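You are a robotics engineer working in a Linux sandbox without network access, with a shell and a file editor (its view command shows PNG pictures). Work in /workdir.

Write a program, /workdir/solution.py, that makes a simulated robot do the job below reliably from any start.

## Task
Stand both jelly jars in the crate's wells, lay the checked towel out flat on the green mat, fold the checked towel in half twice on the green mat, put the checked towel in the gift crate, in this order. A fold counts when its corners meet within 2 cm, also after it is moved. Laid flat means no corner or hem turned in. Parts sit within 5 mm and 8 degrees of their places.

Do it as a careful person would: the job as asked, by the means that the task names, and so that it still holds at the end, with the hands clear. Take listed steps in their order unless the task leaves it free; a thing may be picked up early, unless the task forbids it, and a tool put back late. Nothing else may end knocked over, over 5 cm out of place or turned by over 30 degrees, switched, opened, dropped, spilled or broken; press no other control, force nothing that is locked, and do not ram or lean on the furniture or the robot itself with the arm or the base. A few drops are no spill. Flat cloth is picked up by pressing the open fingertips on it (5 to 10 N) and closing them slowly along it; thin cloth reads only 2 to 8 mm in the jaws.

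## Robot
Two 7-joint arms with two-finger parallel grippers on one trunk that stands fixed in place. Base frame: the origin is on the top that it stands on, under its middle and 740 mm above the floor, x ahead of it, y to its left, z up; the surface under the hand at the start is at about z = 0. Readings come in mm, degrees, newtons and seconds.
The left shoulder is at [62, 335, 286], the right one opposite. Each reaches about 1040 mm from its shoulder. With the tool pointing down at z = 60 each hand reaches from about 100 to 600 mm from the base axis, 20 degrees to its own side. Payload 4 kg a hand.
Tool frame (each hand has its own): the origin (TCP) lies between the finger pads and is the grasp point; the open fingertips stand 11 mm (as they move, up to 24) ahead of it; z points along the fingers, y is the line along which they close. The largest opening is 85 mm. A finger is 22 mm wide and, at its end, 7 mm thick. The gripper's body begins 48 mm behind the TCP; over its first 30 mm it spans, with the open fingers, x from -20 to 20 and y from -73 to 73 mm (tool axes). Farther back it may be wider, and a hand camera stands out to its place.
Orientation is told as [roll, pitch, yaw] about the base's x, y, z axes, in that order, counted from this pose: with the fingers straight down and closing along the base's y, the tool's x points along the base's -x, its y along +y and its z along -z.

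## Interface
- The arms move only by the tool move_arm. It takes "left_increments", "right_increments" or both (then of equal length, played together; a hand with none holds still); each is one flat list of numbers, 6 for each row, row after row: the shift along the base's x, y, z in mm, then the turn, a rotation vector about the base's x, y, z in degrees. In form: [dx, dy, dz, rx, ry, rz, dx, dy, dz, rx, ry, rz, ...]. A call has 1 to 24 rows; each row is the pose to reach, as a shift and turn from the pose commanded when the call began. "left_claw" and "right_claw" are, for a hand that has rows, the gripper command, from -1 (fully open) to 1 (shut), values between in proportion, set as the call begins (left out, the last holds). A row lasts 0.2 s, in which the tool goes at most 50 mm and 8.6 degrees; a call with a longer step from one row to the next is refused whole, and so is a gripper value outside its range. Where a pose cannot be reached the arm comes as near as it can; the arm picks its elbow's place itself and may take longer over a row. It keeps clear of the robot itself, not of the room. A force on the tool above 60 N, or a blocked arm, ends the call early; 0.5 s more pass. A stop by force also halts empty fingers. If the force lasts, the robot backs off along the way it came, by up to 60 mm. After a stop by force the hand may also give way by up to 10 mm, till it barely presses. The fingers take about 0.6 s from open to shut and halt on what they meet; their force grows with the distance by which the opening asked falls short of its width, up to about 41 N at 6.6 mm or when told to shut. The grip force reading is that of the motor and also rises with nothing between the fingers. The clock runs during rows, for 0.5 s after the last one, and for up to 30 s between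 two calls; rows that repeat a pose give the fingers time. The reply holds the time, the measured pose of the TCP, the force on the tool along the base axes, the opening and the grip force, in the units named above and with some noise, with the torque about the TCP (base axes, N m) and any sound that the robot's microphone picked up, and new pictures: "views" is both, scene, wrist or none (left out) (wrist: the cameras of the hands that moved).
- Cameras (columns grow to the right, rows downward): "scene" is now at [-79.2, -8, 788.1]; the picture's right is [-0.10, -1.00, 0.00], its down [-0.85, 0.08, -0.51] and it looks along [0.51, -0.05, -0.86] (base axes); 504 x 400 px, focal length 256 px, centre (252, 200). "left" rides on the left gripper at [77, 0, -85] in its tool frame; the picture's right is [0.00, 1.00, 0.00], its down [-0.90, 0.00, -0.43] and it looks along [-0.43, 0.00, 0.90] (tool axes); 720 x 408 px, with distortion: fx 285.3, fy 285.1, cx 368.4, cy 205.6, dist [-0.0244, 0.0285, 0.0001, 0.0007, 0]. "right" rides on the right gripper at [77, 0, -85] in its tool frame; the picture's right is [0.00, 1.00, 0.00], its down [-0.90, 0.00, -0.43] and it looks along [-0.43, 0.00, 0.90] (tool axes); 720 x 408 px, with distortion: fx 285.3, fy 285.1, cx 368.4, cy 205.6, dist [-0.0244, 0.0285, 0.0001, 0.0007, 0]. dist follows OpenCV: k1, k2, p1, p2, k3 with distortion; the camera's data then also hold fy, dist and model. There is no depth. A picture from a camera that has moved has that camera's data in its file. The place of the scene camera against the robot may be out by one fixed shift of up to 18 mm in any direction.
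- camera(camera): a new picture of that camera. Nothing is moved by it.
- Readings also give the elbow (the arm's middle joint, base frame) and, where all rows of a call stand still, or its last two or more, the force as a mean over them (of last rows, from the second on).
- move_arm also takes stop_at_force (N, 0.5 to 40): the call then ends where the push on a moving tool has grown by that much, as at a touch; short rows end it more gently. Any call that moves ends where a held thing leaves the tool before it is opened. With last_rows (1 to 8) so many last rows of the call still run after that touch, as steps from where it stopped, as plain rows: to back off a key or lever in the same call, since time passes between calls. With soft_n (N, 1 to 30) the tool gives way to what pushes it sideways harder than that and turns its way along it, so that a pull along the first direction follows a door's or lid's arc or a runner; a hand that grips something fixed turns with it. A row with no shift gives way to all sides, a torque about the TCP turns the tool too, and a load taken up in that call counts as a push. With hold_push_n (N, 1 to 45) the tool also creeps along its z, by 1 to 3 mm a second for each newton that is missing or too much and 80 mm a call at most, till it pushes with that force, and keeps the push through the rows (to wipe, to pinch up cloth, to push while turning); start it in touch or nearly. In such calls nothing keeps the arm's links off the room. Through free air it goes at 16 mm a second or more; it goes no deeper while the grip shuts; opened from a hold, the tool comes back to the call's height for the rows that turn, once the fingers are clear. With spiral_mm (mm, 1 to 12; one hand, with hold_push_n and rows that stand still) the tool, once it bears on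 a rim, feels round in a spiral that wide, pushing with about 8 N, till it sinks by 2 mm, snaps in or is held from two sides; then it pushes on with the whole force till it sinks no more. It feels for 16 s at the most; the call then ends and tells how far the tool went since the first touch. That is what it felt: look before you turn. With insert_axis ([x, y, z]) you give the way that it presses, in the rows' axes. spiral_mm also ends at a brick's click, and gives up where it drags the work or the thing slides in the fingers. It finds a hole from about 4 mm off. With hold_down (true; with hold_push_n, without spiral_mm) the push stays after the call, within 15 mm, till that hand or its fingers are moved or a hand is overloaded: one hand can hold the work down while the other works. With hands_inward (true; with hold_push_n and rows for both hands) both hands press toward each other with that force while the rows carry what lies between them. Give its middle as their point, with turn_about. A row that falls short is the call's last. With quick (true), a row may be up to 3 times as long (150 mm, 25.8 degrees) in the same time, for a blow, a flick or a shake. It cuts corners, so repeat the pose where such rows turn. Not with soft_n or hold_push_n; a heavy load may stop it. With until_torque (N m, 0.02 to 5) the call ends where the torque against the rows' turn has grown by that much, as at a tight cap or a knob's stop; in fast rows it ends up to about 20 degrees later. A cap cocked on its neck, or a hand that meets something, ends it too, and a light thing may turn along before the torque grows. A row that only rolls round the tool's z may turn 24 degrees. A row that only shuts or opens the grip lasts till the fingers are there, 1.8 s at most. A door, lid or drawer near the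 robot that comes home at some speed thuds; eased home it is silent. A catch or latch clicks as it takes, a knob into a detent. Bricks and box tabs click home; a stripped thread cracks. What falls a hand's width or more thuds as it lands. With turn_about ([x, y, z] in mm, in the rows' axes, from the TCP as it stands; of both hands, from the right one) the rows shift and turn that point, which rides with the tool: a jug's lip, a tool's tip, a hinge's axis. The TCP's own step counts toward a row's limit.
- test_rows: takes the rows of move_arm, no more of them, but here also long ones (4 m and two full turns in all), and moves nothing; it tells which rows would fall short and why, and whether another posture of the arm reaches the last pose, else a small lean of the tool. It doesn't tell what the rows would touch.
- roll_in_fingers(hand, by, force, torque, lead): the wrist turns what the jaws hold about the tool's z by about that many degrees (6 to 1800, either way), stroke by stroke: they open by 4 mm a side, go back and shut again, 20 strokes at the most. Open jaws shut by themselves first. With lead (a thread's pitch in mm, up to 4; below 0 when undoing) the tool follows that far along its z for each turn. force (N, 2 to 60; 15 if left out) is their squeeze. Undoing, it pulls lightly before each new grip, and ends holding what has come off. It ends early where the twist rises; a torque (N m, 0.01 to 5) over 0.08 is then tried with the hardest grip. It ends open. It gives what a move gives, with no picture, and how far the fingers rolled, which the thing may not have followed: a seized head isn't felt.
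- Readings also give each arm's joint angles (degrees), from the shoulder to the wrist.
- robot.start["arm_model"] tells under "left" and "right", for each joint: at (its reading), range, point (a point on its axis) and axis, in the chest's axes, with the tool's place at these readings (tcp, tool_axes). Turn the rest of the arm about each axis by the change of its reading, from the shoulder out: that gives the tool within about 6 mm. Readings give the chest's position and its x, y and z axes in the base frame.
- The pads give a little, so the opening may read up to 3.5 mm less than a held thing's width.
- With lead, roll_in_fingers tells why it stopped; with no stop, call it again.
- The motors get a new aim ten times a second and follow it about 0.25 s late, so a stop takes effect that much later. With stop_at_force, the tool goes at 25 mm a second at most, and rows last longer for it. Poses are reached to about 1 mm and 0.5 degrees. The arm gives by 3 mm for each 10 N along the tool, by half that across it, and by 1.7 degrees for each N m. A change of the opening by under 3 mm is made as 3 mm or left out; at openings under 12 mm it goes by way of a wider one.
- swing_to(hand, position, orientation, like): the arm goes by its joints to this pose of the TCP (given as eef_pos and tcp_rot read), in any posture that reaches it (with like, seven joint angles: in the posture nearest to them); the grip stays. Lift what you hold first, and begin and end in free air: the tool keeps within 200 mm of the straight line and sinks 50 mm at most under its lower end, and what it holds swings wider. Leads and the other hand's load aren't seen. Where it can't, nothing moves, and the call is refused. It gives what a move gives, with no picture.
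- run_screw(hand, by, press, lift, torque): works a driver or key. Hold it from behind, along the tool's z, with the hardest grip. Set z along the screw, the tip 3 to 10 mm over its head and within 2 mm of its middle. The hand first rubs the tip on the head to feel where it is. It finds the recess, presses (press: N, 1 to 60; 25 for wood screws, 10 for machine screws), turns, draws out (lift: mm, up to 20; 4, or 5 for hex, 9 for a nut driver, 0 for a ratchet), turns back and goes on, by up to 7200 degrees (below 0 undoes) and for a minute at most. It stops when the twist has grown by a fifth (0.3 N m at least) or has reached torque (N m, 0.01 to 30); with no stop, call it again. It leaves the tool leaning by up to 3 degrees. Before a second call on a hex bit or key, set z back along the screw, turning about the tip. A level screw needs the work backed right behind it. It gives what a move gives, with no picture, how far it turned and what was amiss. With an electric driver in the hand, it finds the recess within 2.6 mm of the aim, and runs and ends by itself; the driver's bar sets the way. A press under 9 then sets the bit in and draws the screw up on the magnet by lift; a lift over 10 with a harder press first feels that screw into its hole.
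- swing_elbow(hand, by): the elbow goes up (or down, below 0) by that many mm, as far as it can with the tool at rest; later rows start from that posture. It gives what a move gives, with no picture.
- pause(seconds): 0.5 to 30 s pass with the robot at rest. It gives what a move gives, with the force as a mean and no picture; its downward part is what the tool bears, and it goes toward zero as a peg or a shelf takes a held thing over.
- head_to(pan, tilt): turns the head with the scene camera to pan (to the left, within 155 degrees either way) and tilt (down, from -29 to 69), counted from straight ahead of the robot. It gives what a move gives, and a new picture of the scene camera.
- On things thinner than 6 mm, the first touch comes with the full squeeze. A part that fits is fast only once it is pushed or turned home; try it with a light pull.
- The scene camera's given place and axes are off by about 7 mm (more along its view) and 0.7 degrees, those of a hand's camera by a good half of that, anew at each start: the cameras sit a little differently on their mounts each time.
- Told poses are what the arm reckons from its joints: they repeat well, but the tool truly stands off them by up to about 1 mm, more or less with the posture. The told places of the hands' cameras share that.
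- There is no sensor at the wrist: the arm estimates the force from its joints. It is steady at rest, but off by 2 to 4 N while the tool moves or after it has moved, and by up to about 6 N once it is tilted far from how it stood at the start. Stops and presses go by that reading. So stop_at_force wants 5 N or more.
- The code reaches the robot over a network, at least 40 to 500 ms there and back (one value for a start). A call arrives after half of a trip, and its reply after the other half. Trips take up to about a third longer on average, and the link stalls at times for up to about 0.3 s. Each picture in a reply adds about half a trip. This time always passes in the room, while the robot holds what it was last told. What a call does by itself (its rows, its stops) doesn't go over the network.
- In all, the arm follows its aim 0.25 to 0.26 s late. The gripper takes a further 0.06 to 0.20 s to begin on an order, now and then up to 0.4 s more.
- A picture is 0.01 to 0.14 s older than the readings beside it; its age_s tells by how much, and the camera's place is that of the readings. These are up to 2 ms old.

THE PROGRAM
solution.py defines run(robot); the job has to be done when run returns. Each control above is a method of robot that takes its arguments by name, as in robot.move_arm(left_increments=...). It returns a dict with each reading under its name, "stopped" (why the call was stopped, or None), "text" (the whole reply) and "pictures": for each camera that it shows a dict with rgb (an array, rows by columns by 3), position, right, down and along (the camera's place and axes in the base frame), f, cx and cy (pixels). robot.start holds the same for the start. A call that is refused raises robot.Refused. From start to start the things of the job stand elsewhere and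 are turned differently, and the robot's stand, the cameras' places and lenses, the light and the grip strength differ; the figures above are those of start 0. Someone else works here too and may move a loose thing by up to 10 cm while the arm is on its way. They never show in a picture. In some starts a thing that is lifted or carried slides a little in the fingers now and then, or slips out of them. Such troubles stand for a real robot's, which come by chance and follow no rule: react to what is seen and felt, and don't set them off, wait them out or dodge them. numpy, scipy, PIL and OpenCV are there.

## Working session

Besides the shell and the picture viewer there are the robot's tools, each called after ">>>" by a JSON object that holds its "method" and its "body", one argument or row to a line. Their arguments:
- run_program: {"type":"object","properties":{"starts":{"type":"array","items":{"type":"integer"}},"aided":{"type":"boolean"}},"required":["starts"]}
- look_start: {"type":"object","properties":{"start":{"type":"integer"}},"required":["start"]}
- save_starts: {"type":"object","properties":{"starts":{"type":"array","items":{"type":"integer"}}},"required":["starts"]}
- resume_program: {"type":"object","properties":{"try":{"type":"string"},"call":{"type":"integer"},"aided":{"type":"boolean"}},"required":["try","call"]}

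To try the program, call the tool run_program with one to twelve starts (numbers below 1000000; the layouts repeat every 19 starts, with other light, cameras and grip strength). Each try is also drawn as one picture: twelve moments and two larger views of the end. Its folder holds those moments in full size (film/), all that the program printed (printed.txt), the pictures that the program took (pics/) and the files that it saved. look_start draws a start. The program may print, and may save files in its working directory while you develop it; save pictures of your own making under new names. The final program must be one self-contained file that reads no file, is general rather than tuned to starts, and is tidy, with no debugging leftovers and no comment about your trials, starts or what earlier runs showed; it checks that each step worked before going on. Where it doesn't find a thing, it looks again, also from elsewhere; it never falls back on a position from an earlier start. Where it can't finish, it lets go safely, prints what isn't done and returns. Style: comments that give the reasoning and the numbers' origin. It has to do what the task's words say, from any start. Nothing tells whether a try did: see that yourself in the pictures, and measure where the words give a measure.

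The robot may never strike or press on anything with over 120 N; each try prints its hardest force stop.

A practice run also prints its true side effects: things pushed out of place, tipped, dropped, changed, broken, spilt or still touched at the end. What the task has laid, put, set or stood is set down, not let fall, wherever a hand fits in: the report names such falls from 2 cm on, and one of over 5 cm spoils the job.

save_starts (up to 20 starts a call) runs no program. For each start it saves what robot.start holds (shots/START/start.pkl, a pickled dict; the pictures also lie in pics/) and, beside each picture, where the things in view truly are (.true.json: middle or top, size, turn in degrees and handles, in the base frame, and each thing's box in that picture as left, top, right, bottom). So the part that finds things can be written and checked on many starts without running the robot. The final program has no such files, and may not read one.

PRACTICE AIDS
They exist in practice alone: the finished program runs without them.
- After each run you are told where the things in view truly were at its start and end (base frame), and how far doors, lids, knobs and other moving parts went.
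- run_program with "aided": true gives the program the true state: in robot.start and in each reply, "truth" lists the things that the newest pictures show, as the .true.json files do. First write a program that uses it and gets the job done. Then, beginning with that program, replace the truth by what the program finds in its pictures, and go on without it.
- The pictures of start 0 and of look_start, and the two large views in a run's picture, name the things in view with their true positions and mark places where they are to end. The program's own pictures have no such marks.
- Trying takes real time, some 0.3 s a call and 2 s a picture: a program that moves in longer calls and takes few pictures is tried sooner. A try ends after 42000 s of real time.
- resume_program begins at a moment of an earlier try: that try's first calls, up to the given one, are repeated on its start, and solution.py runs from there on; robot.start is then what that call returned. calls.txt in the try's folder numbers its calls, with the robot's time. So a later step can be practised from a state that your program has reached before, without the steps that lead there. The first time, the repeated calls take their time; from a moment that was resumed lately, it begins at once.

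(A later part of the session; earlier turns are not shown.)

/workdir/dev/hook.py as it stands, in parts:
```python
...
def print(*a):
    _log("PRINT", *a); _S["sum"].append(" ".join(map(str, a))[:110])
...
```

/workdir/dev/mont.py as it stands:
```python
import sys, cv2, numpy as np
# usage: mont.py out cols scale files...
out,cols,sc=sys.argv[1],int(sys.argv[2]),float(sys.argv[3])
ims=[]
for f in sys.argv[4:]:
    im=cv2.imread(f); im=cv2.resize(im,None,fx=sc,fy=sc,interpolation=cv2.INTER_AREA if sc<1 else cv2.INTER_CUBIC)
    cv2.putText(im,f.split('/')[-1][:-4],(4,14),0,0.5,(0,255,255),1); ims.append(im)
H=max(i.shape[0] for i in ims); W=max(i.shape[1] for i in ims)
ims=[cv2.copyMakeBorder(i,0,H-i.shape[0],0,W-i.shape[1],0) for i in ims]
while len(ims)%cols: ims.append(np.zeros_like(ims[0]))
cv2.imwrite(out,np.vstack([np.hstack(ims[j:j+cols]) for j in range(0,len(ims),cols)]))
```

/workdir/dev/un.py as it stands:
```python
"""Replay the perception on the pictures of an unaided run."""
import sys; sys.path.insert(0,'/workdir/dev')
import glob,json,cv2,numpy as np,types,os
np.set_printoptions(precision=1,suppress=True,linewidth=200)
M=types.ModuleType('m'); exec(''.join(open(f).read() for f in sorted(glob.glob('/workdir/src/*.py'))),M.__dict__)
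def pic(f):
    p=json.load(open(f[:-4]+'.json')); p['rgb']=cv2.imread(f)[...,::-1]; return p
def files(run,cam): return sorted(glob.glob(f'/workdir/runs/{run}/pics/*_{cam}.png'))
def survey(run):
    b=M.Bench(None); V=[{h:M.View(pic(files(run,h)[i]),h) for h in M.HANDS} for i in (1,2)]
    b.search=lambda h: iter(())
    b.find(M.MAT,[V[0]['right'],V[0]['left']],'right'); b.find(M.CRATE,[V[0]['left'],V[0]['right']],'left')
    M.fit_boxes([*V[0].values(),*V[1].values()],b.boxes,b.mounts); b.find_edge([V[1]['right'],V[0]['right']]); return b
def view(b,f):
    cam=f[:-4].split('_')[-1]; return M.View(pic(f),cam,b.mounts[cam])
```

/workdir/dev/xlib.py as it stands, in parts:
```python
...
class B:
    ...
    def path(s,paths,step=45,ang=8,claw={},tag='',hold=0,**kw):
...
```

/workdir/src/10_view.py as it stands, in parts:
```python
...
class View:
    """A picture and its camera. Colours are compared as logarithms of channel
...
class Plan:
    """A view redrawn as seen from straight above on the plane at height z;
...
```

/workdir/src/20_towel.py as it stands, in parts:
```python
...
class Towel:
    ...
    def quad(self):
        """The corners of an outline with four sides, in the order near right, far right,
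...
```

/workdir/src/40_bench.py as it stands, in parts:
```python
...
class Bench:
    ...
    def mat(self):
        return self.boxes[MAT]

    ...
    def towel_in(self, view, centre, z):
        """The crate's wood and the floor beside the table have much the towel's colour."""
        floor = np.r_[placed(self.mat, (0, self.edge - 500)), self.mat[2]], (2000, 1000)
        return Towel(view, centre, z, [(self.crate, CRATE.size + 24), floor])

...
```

```bash
cd /workdir && md5sum solution.py dev/clean_104.py && wc -l solution.py && ls -d runs/104_* && ls runs/104_start352 && cat /tmp/r.py
```

```text
0f31c7be3d5246de3cfaf75bf7720ff0  solution.py
0f31c7be3d5246de3cfaf75bf7720ff0  dev/clean_104.py
2061 solution.py
runs/104_start342
runs/104_start344
runs/104_start346
runs/104_start348
runs/104_start350
runs/104_start352
runs/104_start354
runs/104_start356
runs/104_start358
runs/104_start360
calls.txt
film
film.png
pics
printed.txt
solution.py
import sys; sys.path.insert(0,'/workdir/dev')
from un import *
from multiprocessing import Pool
cv2.setNumThreads(1)
def f(run):
    b=survey(run); c=M.Cloth(b); out=[run]; fs=files(run,'right'); ims=[]
    # walk back to the last flat picture
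    seq=[]
    for fn in fs[::-1]:
        v=view(b,fn); n=fn.split('/')[-1][:3]
        lc=M.local_to(b.crate,v.place[:2])
        if abs(lc[1])<15 and abs(v.place[2]-315)<12: seq.append((n,'bay',v)); continue
        if abs(v.place[1]-(b.mat[1]-160))<90 and v.place[2]<400 and abs(v.told_axes[0][0])>.95 and abs(v.place[0]-420)<6: continue
        t=b.towel_in(v,b.mat[:2]+(50,0),8.)
        if t.area<15000 or t.cut.any(): continue
        a=t.area/436/297
        if a>.9: t=b.towel_in(v,b.mat[:2]+(50,0),3.); fsr=[t.first_stripes(k) for k in range(4)]; seq.append((n,'flat',t)); break
        seq.append((n,'strip' if a>.38 else 'sq',v))
    for n,kind,v in seq[::-1]:
        if kind=='flat':
            out.append(f'  {n} flat sides {v.misfit((297,436))[0]:.0f} corners {[round(M.dist(v.line,q).min()) for q in v.quad()]} hem {v.hemmed():.2f}')
            P=M.Plan(M.View(pic(f'/workdir/runs/{run}/pics/{n}_right.png'),'right',b.mounts['right']),b.mat[:2]-(200,290),b.mat[:2]+(220,290),3.,1.5); cv2.imwrite(f'/tmp/flat_{run}.png',P.rgb[...,::-1]); continue
        if kind=='strip':
            t=b.towel_in(v,b.mat[:2]+(50,0),6.); o=t.quad()[2]; top=t.top_corner(2,fsr[2]); out.append(f'  {n} strip outer {o} T1-outer {top-o}')
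        elif kind=='sq':
            t=b.towel_in(v,b.mat[:2]+(50,0),10.); o,w=t.corner_frame(2); short=max(0,2*(np.ptp(t.line@w[0])-M.SQUARE_SIZE[1])); top=t.top_corner(2,fsr[0],short); out.append(f'  {n} sq    outer {o} top-outer {top-o} width {np.ptp(t.line@w[1]):.0f}')
        else:
            bay=np.r_[M.placed(b.crate,M.BAY_MIDDLE),b.crate[2]]; t=M.TowelInBay(v,bay[:2],13,bay); o,w=t.corner_frame(3); short=max(0,2*(np.ptp(t.line@w[0])-M.SQUARE_SIZE[1])); top=t.top_corner(3,fsr[0],short)
            d=top-o; out.append(f'  {n} bay   outer {o} top-outer(mat axes) {np.array([d[1],-d[0]])} top {top} notch {M.dist(t.line,o).min():.0f} width {np.ptp(t.line@w[1]):.0f}')
            P=M.Plan(v,bay[:2]-(150,115),bay[:2]+(130,115),13,.6); cv2.imwrite(f'/tmp/bay_{run}_{n}.png',P.rgb[...,::-1])
    return '\n'.join(out)
with Pool(2) as p:
    for o in p.imap(f,[os.path.basename(d) for d in sorted(glob.glob('/workdir/runs/103_*'))]): print(o)
```

```bash
cd /workdir && for d in runs/104_start*; do echo "== $d"; tail -n 12 $d/printed.txt; done
```

```text
== runs/104_start342
Both jars stand in their wells.
The towel lies flat on the mat.
It is folded twice.
It lies in the crate.
== runs/104_start344
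Both jars stand in their wells.
Trying the towel again: stopped in row 21 (right hand): the held thing left the tool; the commanded pose is now the measured one
The towel lies flat on the mat.
It is folded twice.
It lies in the crate.
== runs/104_start346
Both jars stand in their wells.
The towel lies flat on the mat.
It is folded twice.
It lies in the crate.
== runs/104_start348
Both jars stand in their wells.
The towel lies flat on the mat.
Beginning the towel again: the first fold is not even
The towel lies flat on the mat.
It is folded twice.
Beginning the towel again: the square's layers have slid apart
The towel lies flat on the mat.
It is folded twice.
It lies in the crate.
== runs/104_start350
Both jars stand in their wells.
The towel lies flat on the mat.
It is folded twice.
Beginning the towel again: the square's layers have slid apart
The towel lies flat on the mat.
It is folded twice.
It lies in the crate.
== runs/104_start352
Both jars stand in their wells.
Trying the towel again: stopped in row 13 (left hand): the held thing left the tool; the commanded pose is now the measured one
The towel lies flat on the mat.
It is folded twice.
It lies in the crate.
== runs/104_start354
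Both jars stand in their wells.
The towel lies flat on the mat.
It is folded twice.
Beginning the towel again: the square's corners are 19 mm apart
The towel lies flat on the mat.
It is folded twice.
It lies in the crate.
== runs/104_start356
Trying a jar again: stopped in row 3 (left hand): the held thing left the tool; the commanded pose is now the measured one
Both jars stand in their wells.
The towel lies flat on the mat.
It is folded twice.
It lies in the crate.
== runs/104_start358
Both jars stand in their wells.
The towel lies flat on the mat.
It is folded twice.
It lies in the crate.
== runs/104_start360
Both jars stand in their wells.
The towel lies flat on the mat.
It is folded twice.
It lies in the crate.
```

```bash
cd /workdir && sed 's/103_\*/104_*/' /tmp/r.py > /tmp/r104.py && timeout 300 python3 /tmp/r104.py; python3 dev/mont.py /tmp/flat104.png 5 1 /tmp/flat_104_start*.png; fs=""; for s in 342 344 346 348 350 352 354 356 358 360; do fs="$fs $(ls /tmp/bay_104_start${s}_*.png | tail -1)"; done; python3 dev/mont.py /tmp/bay104.png 4 1 $fs; python3 -c "
import numpy as np, itertools
c=np.array([[138,137,19],[151,132,13],[145,146,23],[140,144,26]],float)
print('352', max(np.linalg.norm(a-b) for a,b in itertools.combinations(c,2)), max(np.linalg.norm((a-b)[:2]) for a,b in itertools.combinations(c,2)))"; ls -la /tmp/flat104.png /tmp/bay104.png
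```

```text
104_start342
  121 flat sides 4 corners [3, 3, 4, 7] hem 1.00
  146 strip outer [ 446.6 -107.1] T1-outer [-0.7 -3.3]
  166 sq    outer [ 444.4 -107.5] top-outer [ 2.  -9.4] width 152
  183 sq    outer [ 432.5 -327.1] top-outer [  0.9 -16.8] width 154
  191 sq    outer [ 433.3 -327. ] top-outer [-2.9 -9. ] width 154
  198 sq    outer [ 433.1 -327.1] top-outer [-1.6 -4.3] width 154
  222 bay   outer [159.4 259.1] top-outer(mat axes) [ -1.2 -10.4] top [169.8 257.9] notch 13 width 146
104_start344
  126 flat sides 3 corners [4, 1, 2, 3] hem 1.00
  149 strip outer [ 445.8 -103.7] T1-outer [ 0.6 -2.7]
  169 sq    outer [ 449.4 -102.2] top-outer [ 1.7 -2.9] width 159
  186 sq    outer [ 446.4 -330.4] top-outer [ 0.4 -4.3] width 151
  211 bay   outer [168.4 257.9] top-outer(mat axes) [-3.1 -4.8] top [173.2 254.8] notch 10 width 147
104_start346
  136 flat sides 3 corners [3, 2, 3, 3] hem 1.00
  160 strip outer [ 445.  -155.3] T1-outer [ 1.2 -6.4]
  181 sq    outer [ 446.5 -153.3] top-outer [  0.6 -13.2] width 149
  196 sq    outer [ 434.4 -377. ] top-outer [ -0.9 -17.4] width 152
  205 sq    outer [ 434.9 -376.2] top-outer [ -2.  -11.2] width 151
  213 sq    outer [ 434.3 -376.5] top-outer [-1.6 -4.2] width 150
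  237 bay   outer [155.5 203.8] top-outer(mat axes) [-2.3 -7.5] top [162.9 201.5] notch 9 width 150
104_start348
  483 flat sides 6 corners [6, 2, 11, 4] hem 1.00
  505 strip outer [ 447.3 -101.1] T1-outer [-0.  -2.7]
  524 sq    outer [ 448.2 -102.9] top-outer [ 1.4 -2.5] width 160
  538 sq    outer [ 442.9 -327.6] top-outer [ 1. -4.] width 151
  560 bay   outer [164.2 255.7] top-outer(mat axes) [-1.3 -4.5] top [168.7 254.4] notch 8 width 147
104_start350
  380 flat sides 6 corners [1, 2, 5, 1] hem 1.00
  403 strip outer [ 445.7 -202.6] T1-outer [-0.2 -5.5]
  422 sq    outer [ 448.2 -205.2] top-outer [-0.8 -3.4] width 156
  436 sq    outer [ 458.2 -421.6] top-outer [  0.5 -24.4] width 166
  444 sq    outer [ 452.2 -422.8] top-outer [-1.1 -7.8] width 162
  451 sq    outer [ 454.7 -422.3] top-outer [-0.9 -3.4] width 165
  473 bay   outer [156.9 162.2] top-outer(mat axes) [-1.9 -2.8] top [159.7 160.3] notch 3 width 156
104_start352
  281 flat sides 5 corners [8, 5, 3, 12] hem 1.00
  304 strip outer [ 446.4 -204.9] T1-outer [ 0.3 -4.1]
  323 sq    outer [ 449.6 -206.5] top-outer [-0.8 -8.8] width 157
  338 sq    outer [ 440.8 -428.3] top-outer [  0.1 -18.4] width 152
  345 sq    outer [ 442.1 -429.9] top-outer [ -3.2 -11.4] width 154
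  353 sq    outer [ 439.7 -429. ] top-outer [-2.7 -4.4] width 153
  375 bay   outer [150.7 152. ] top-outer(mat axes) [ -1.5 -12.5] top [163.3 150.6] notch 17 width 153
  380 bay   outer [138.4 150.5] top-outer(mat axes) [ -1.1 -13. ] top [151.4 149.4] notch 17 width 152
  386 bay   outer [130.3 148.3] top-outer(mat axes) [ -1.6 -11.7] top [142.1 146.7] notch 15 width 153
104_start354
  309 flat sides 4 corners [3, 6, 3, 5] hem 1.00
  331 strip outer [ 443.2 -104.6] T1-outer [-1.6 -1.7]
  350 sq    outer [ 444.8 -105.1] top-outer [-11.9  -3.2] width 154
  365 sq    outer [ 439.5 -333.6] top-outer [-10.3  -5.4] width 151
  374 sq    outer [ 438.2 -334.5] top-outer [-0.8 -4.8] width 152
  396 bay   outer [161.  256.7] top-outer(mat axes) [-3.9 -7. ] top [168.  252.9] notch 12 width 151
104_start356
  134 flat sides 4 corners [3, 3, 3, 6] hem 1.00
  157 strip outer [ 397.  -157.5] T1-outer [-0.3 -2.8]
  177 sq    outer [ 395.5 -152.7] top-outer [  1.3 -11.8] width 153
  192 sq    outer [ 389.6 -375.6] top-outer [ -2.4 -20.4] width 151
  201 sq    outer [ 389.2 -375.2] top-outer [-2.3 -9.6] width 151
  209 sq    outer [ 389.5 -375.4] top-outer [-3.1 -6.7] width 150
  232 bay   outer [101.3 205.6] top-outer(mat axes) [ -3.5 -11.8] top [113.1 202.1] notch 7 width 138
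104_start358
  147 flat sides 5 corners [4, 3, 2, 6] hem 1.00
  170 strip outer [ 396.8 -158.8] T1-outer [-0.9 -1.3]
  190 sq    outer [ 394.6 -159.9] top-outer [ 2.8 -3.7] width 154
  205 sq    outer [ 399.3 -382. ] top-outer [-22.   -1.7] width 154
  213 sq    outer [ 399.2 -382.1] top-outer [ -0.6 -22.6] width 155
  221 sq    outer [ 397.6 -382.1] top-outer [ -0.4 -12. ] width 156
  228 sq    outer [ 399.4 -382.2] top-outer [-2.8 -3.8] width 156
  252 bay   outer [116.9 212.8] top-outer(mat axes) [-2.8 -3.2] top [120.2 210. ] notch 9 width 148
104_start360
  124 flat sides 6 corners [4, 3, 1, 4] hem 1.00
  148 strip outer [ 446.8 -109.2] T1-outer [ 0.1 -2. ]
  168 sq    outer [ 448.  -107.7] top-outer [ 1.3 -6.7] width 153
  186 sq    outer [ 446.2 -329.2] top-outer [  2.4 -21.2] width 149
  194 sq    outer [ 446.5 -329.1] top-outer [  0.2 -15.7] width 151
  202 sq    outer [ 444.2 -329.2] top-outer [ 0.6 -8.3] width 152
  225 bay   outer [157.3 254. ] top-outer(mat axes) [  0.6 -13.4] top [170.7 254.7] notch 11 width 152
  230 bay   outer [155.5 254.3] top-outer(mat axes) [-2.  -8.5] top [164.  252.3] notch 14 width 147
352 20.83266665599966 16.278820596099706
-rw-r--r-- 1 agent agent 2218857 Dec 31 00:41 /tmp/bay104.png
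-rw-r--r-- 1 agent agent 1634630 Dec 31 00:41 /tmp/flat104.png[ WARN:0@3.791] global loadsave.cpp:1063 imwrite_ Unsupported depth image for selected encoder is fallbacked to CV_8U.
[ WARN:0@4.313] global loadsave.cpp:1063 imwrite_ Unsupported depth image for selected encoder is fallbacked to CV_8U.
```

View /tmp/flat104.png

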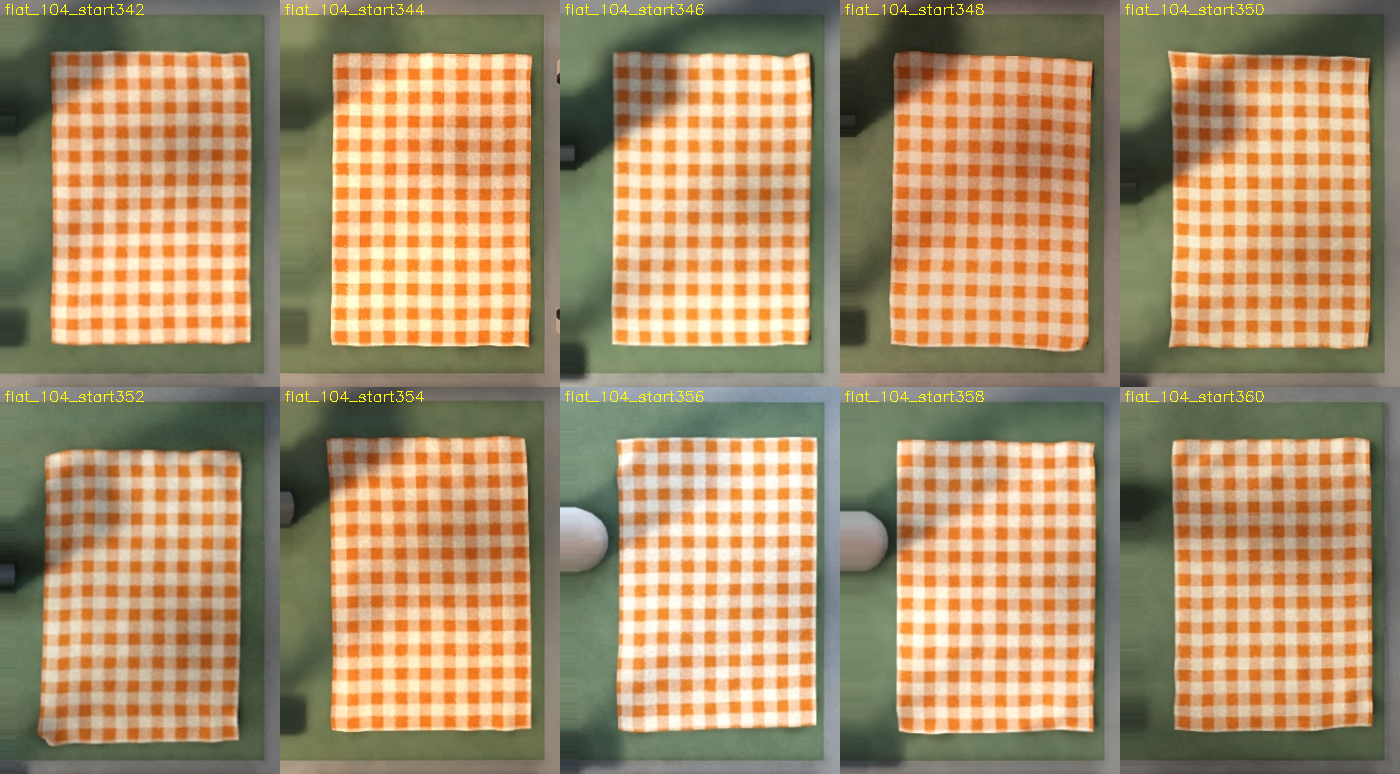

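View /tmp/bay104.png

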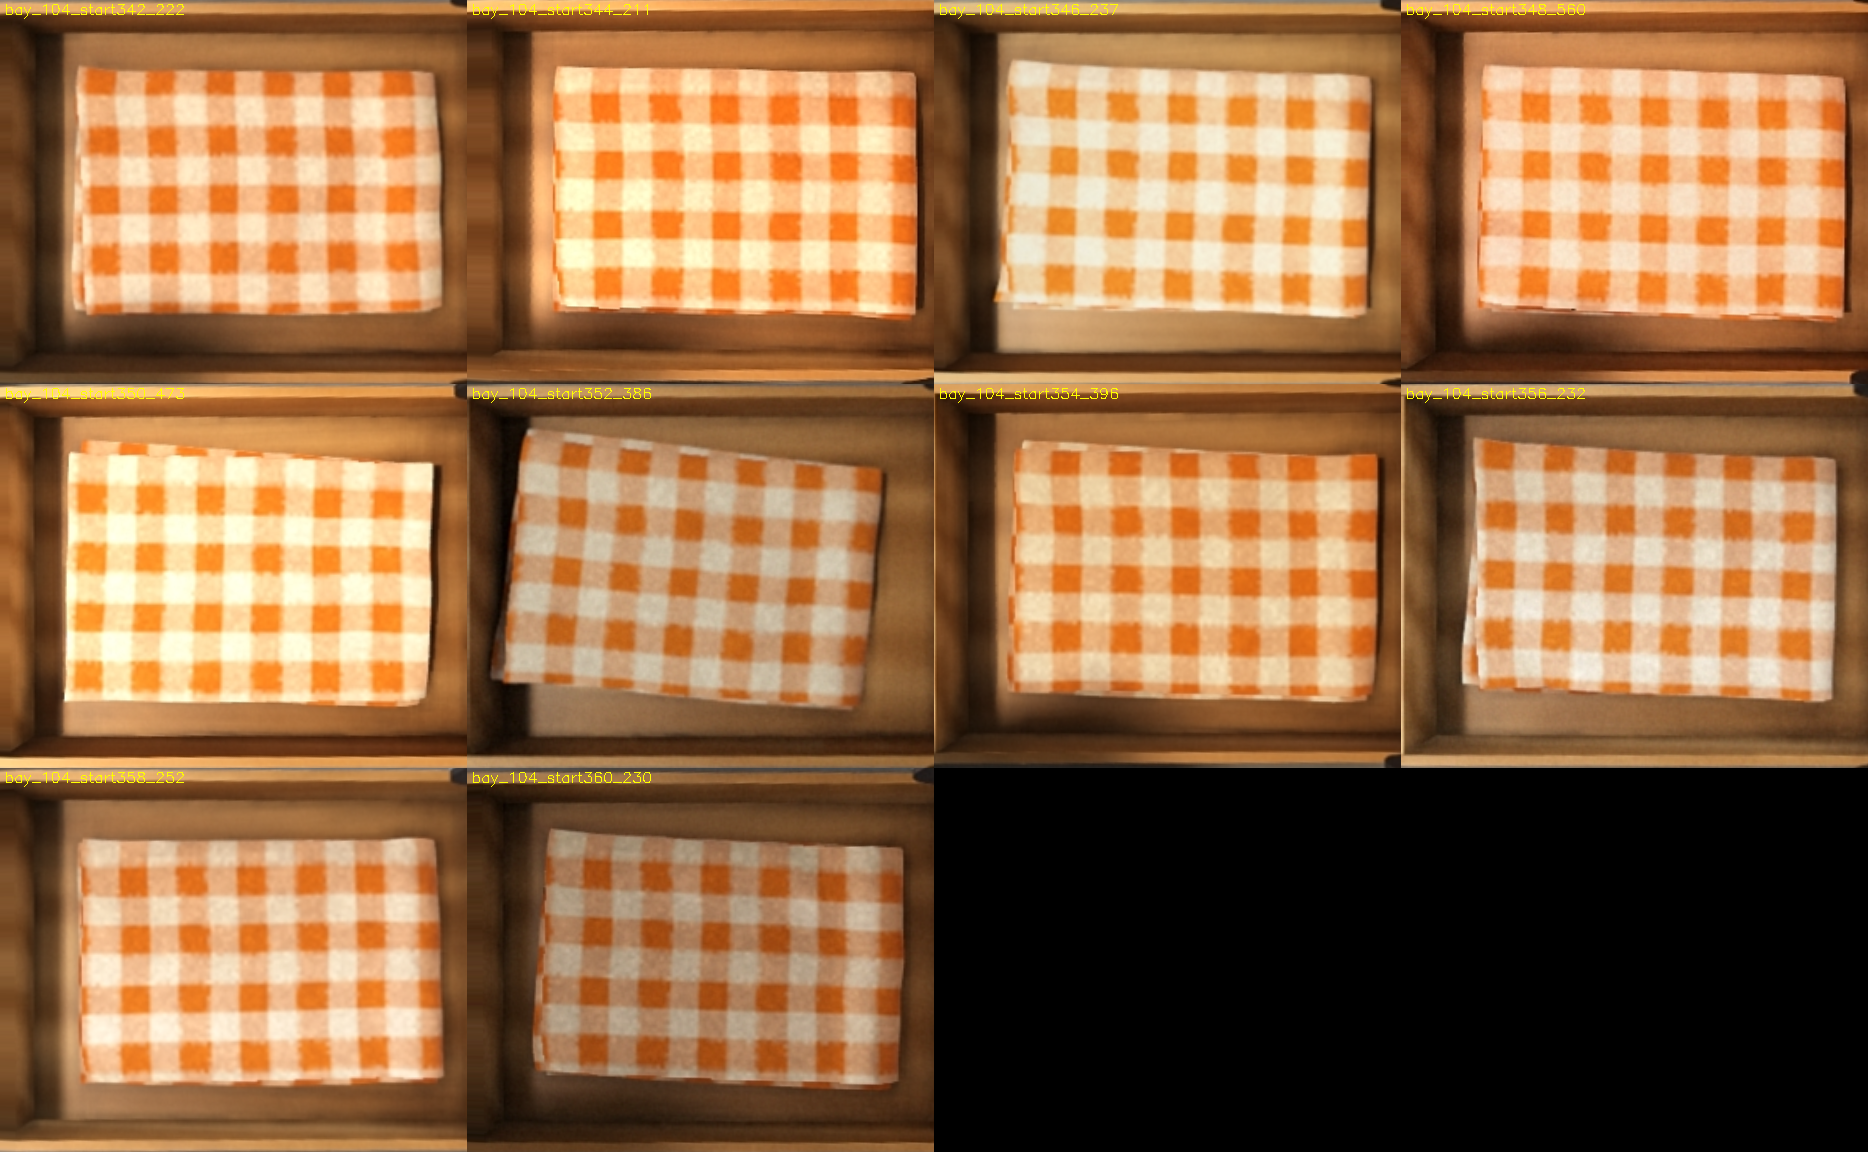

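```bash
cd /workdir && cat > /tmp/z.py <<'E'
import sys; sys.path.insert(0,'/workdir/dev')
from un import *
rows=[]
for run,n0,k in (('104_start348',483,2),('104_start352',281,3)):
    b=survey(run)
    v=view(b,f'/workdir/runs/{run}/pics/{n0}_right.png')
    t=b.towel_in(v,b.mat[:2]+(50,0),3.); q=t.quad()[k]; print(run,t.quad().round())
    ims=[]
    for cam in ('right','left'):
        for fn in files(run,cam):
            n=int(fn.split('/')[-1][:3])
            if n0-14<=n<=n0+12:
                V=M.View(pic(fn),cam,b.mounts[cam]); print(n,cam,V.place.round())
                P=M.Plan(V,q-(50,50),q+(50,50),3.,.25); im=np.ascontiguousarray(np.clip(P.rgb[...,::-1],0,255).astype('uint8'))
                cv2.putText(im,f'{run[-3:]} {n} {cam}',(4,16),0,.55,(0,255,255),1); 
                cv2.imwrite(f'/tmp/zc_{run[-3:]}_{n}_{cam}.png',im)
E
rm -f /tmp/zc_*; python3 /tmp/z.py; python3 dev/mont.py /tmp/zc.png 4 1 /tmp/zc_*.png; sed -n 470,500p runs/104_start348/calls.txt | cut -c1-170
```

```text
104_start348 [[ 165. -434.]
 [ 462. -418.]
 [ 457.   18.]
 [ 160.    8.]]
475 right [ 312. -218.  447.]
483 right [ 433. -208.  448.]
475 left [417. 125. 373.]
483 left [416. 125. 373.]
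104_start352 [[ 152. -515.]
 [ 445. -515.]
 [ 439.  -79.]
 [ 141.  -75.]]
269 right [ 432. -311.  445.]
281 right [ 431. -311.  445.]
269 left [416.  26. 365.]
281 left [416.  24. 365.]
470 1334.3 s move_arm
471 1336.1 s move_arm
472 1340.0 s move_arm
473 1343.6 s move_arm
474 1345.4 s move_arm
475 1346.9 s move_arm
476 1351.1 s move_arm
477 1351.6 s test_rows
478 1354.9 s move_arm
479 1359.0 s swing_to
480 1363.4 s move_arm
481 1368.7 s swing_to
482 1371.8 s move_arm
483 1372.2 s test_rows
484 1378.2 s move_arm
485 1380.8 s move_arm
486 1383.3 s move_arm
487 1384.7 s move_arm
488 1386.0 s move_arm
489 1387.3 s move_arm
490 1388.7 s move_arm
491 1390.5 s move_arm
492 1395.0 s move_arm
493 1400.8 s move_arm
494 1403.3 s move_arm
495 1407.8 s move_arm
496 1410.2 s move_arm
497 1411.7 s move_arm
498 1413.7 s move_arm
499 1418.4 s move_arm
500 1422.5 s move_arm
```

View /tmp/zc.png

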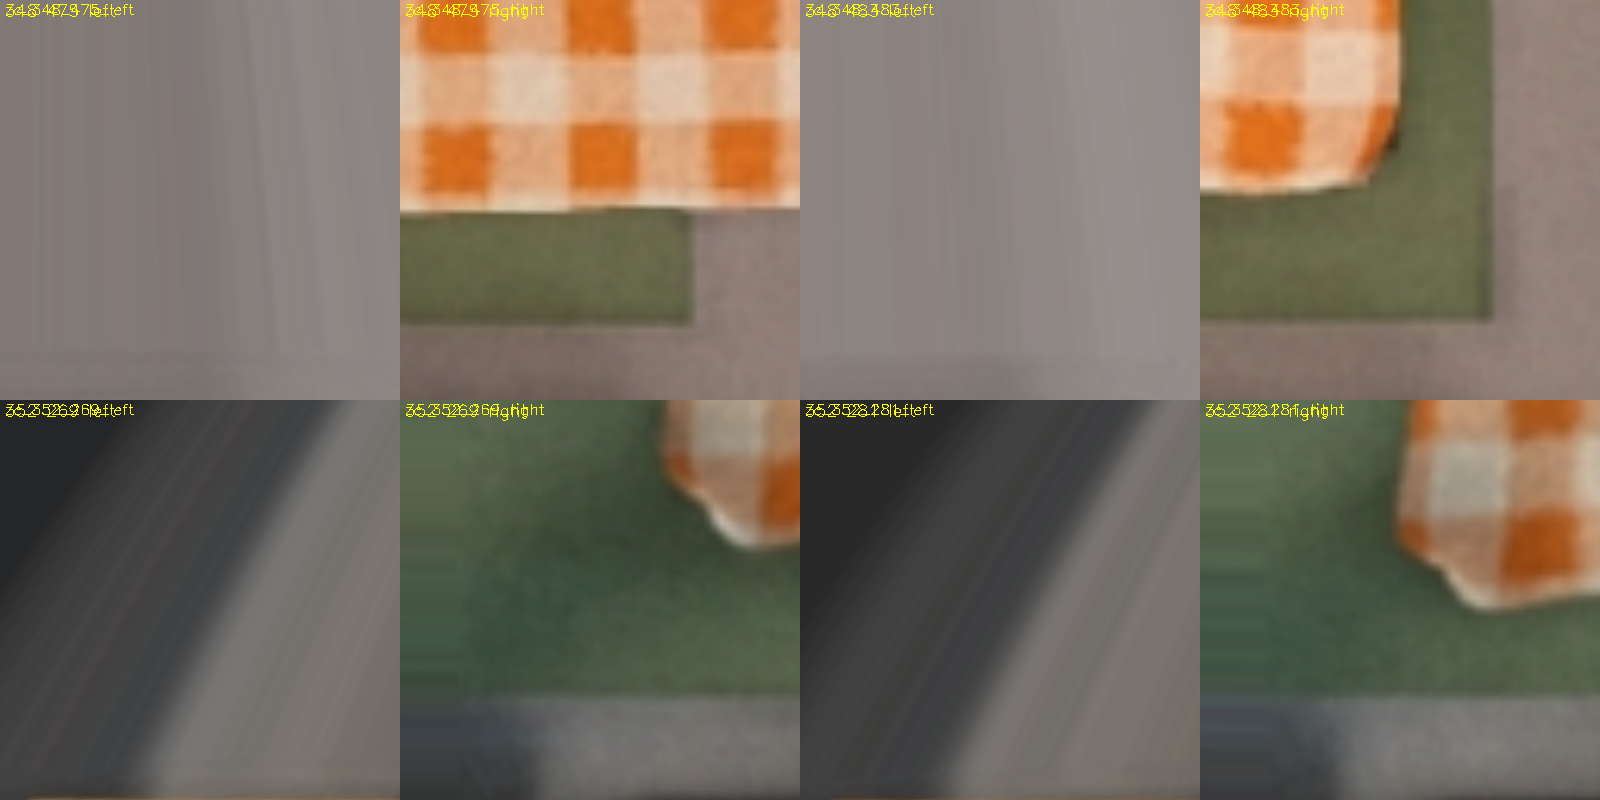

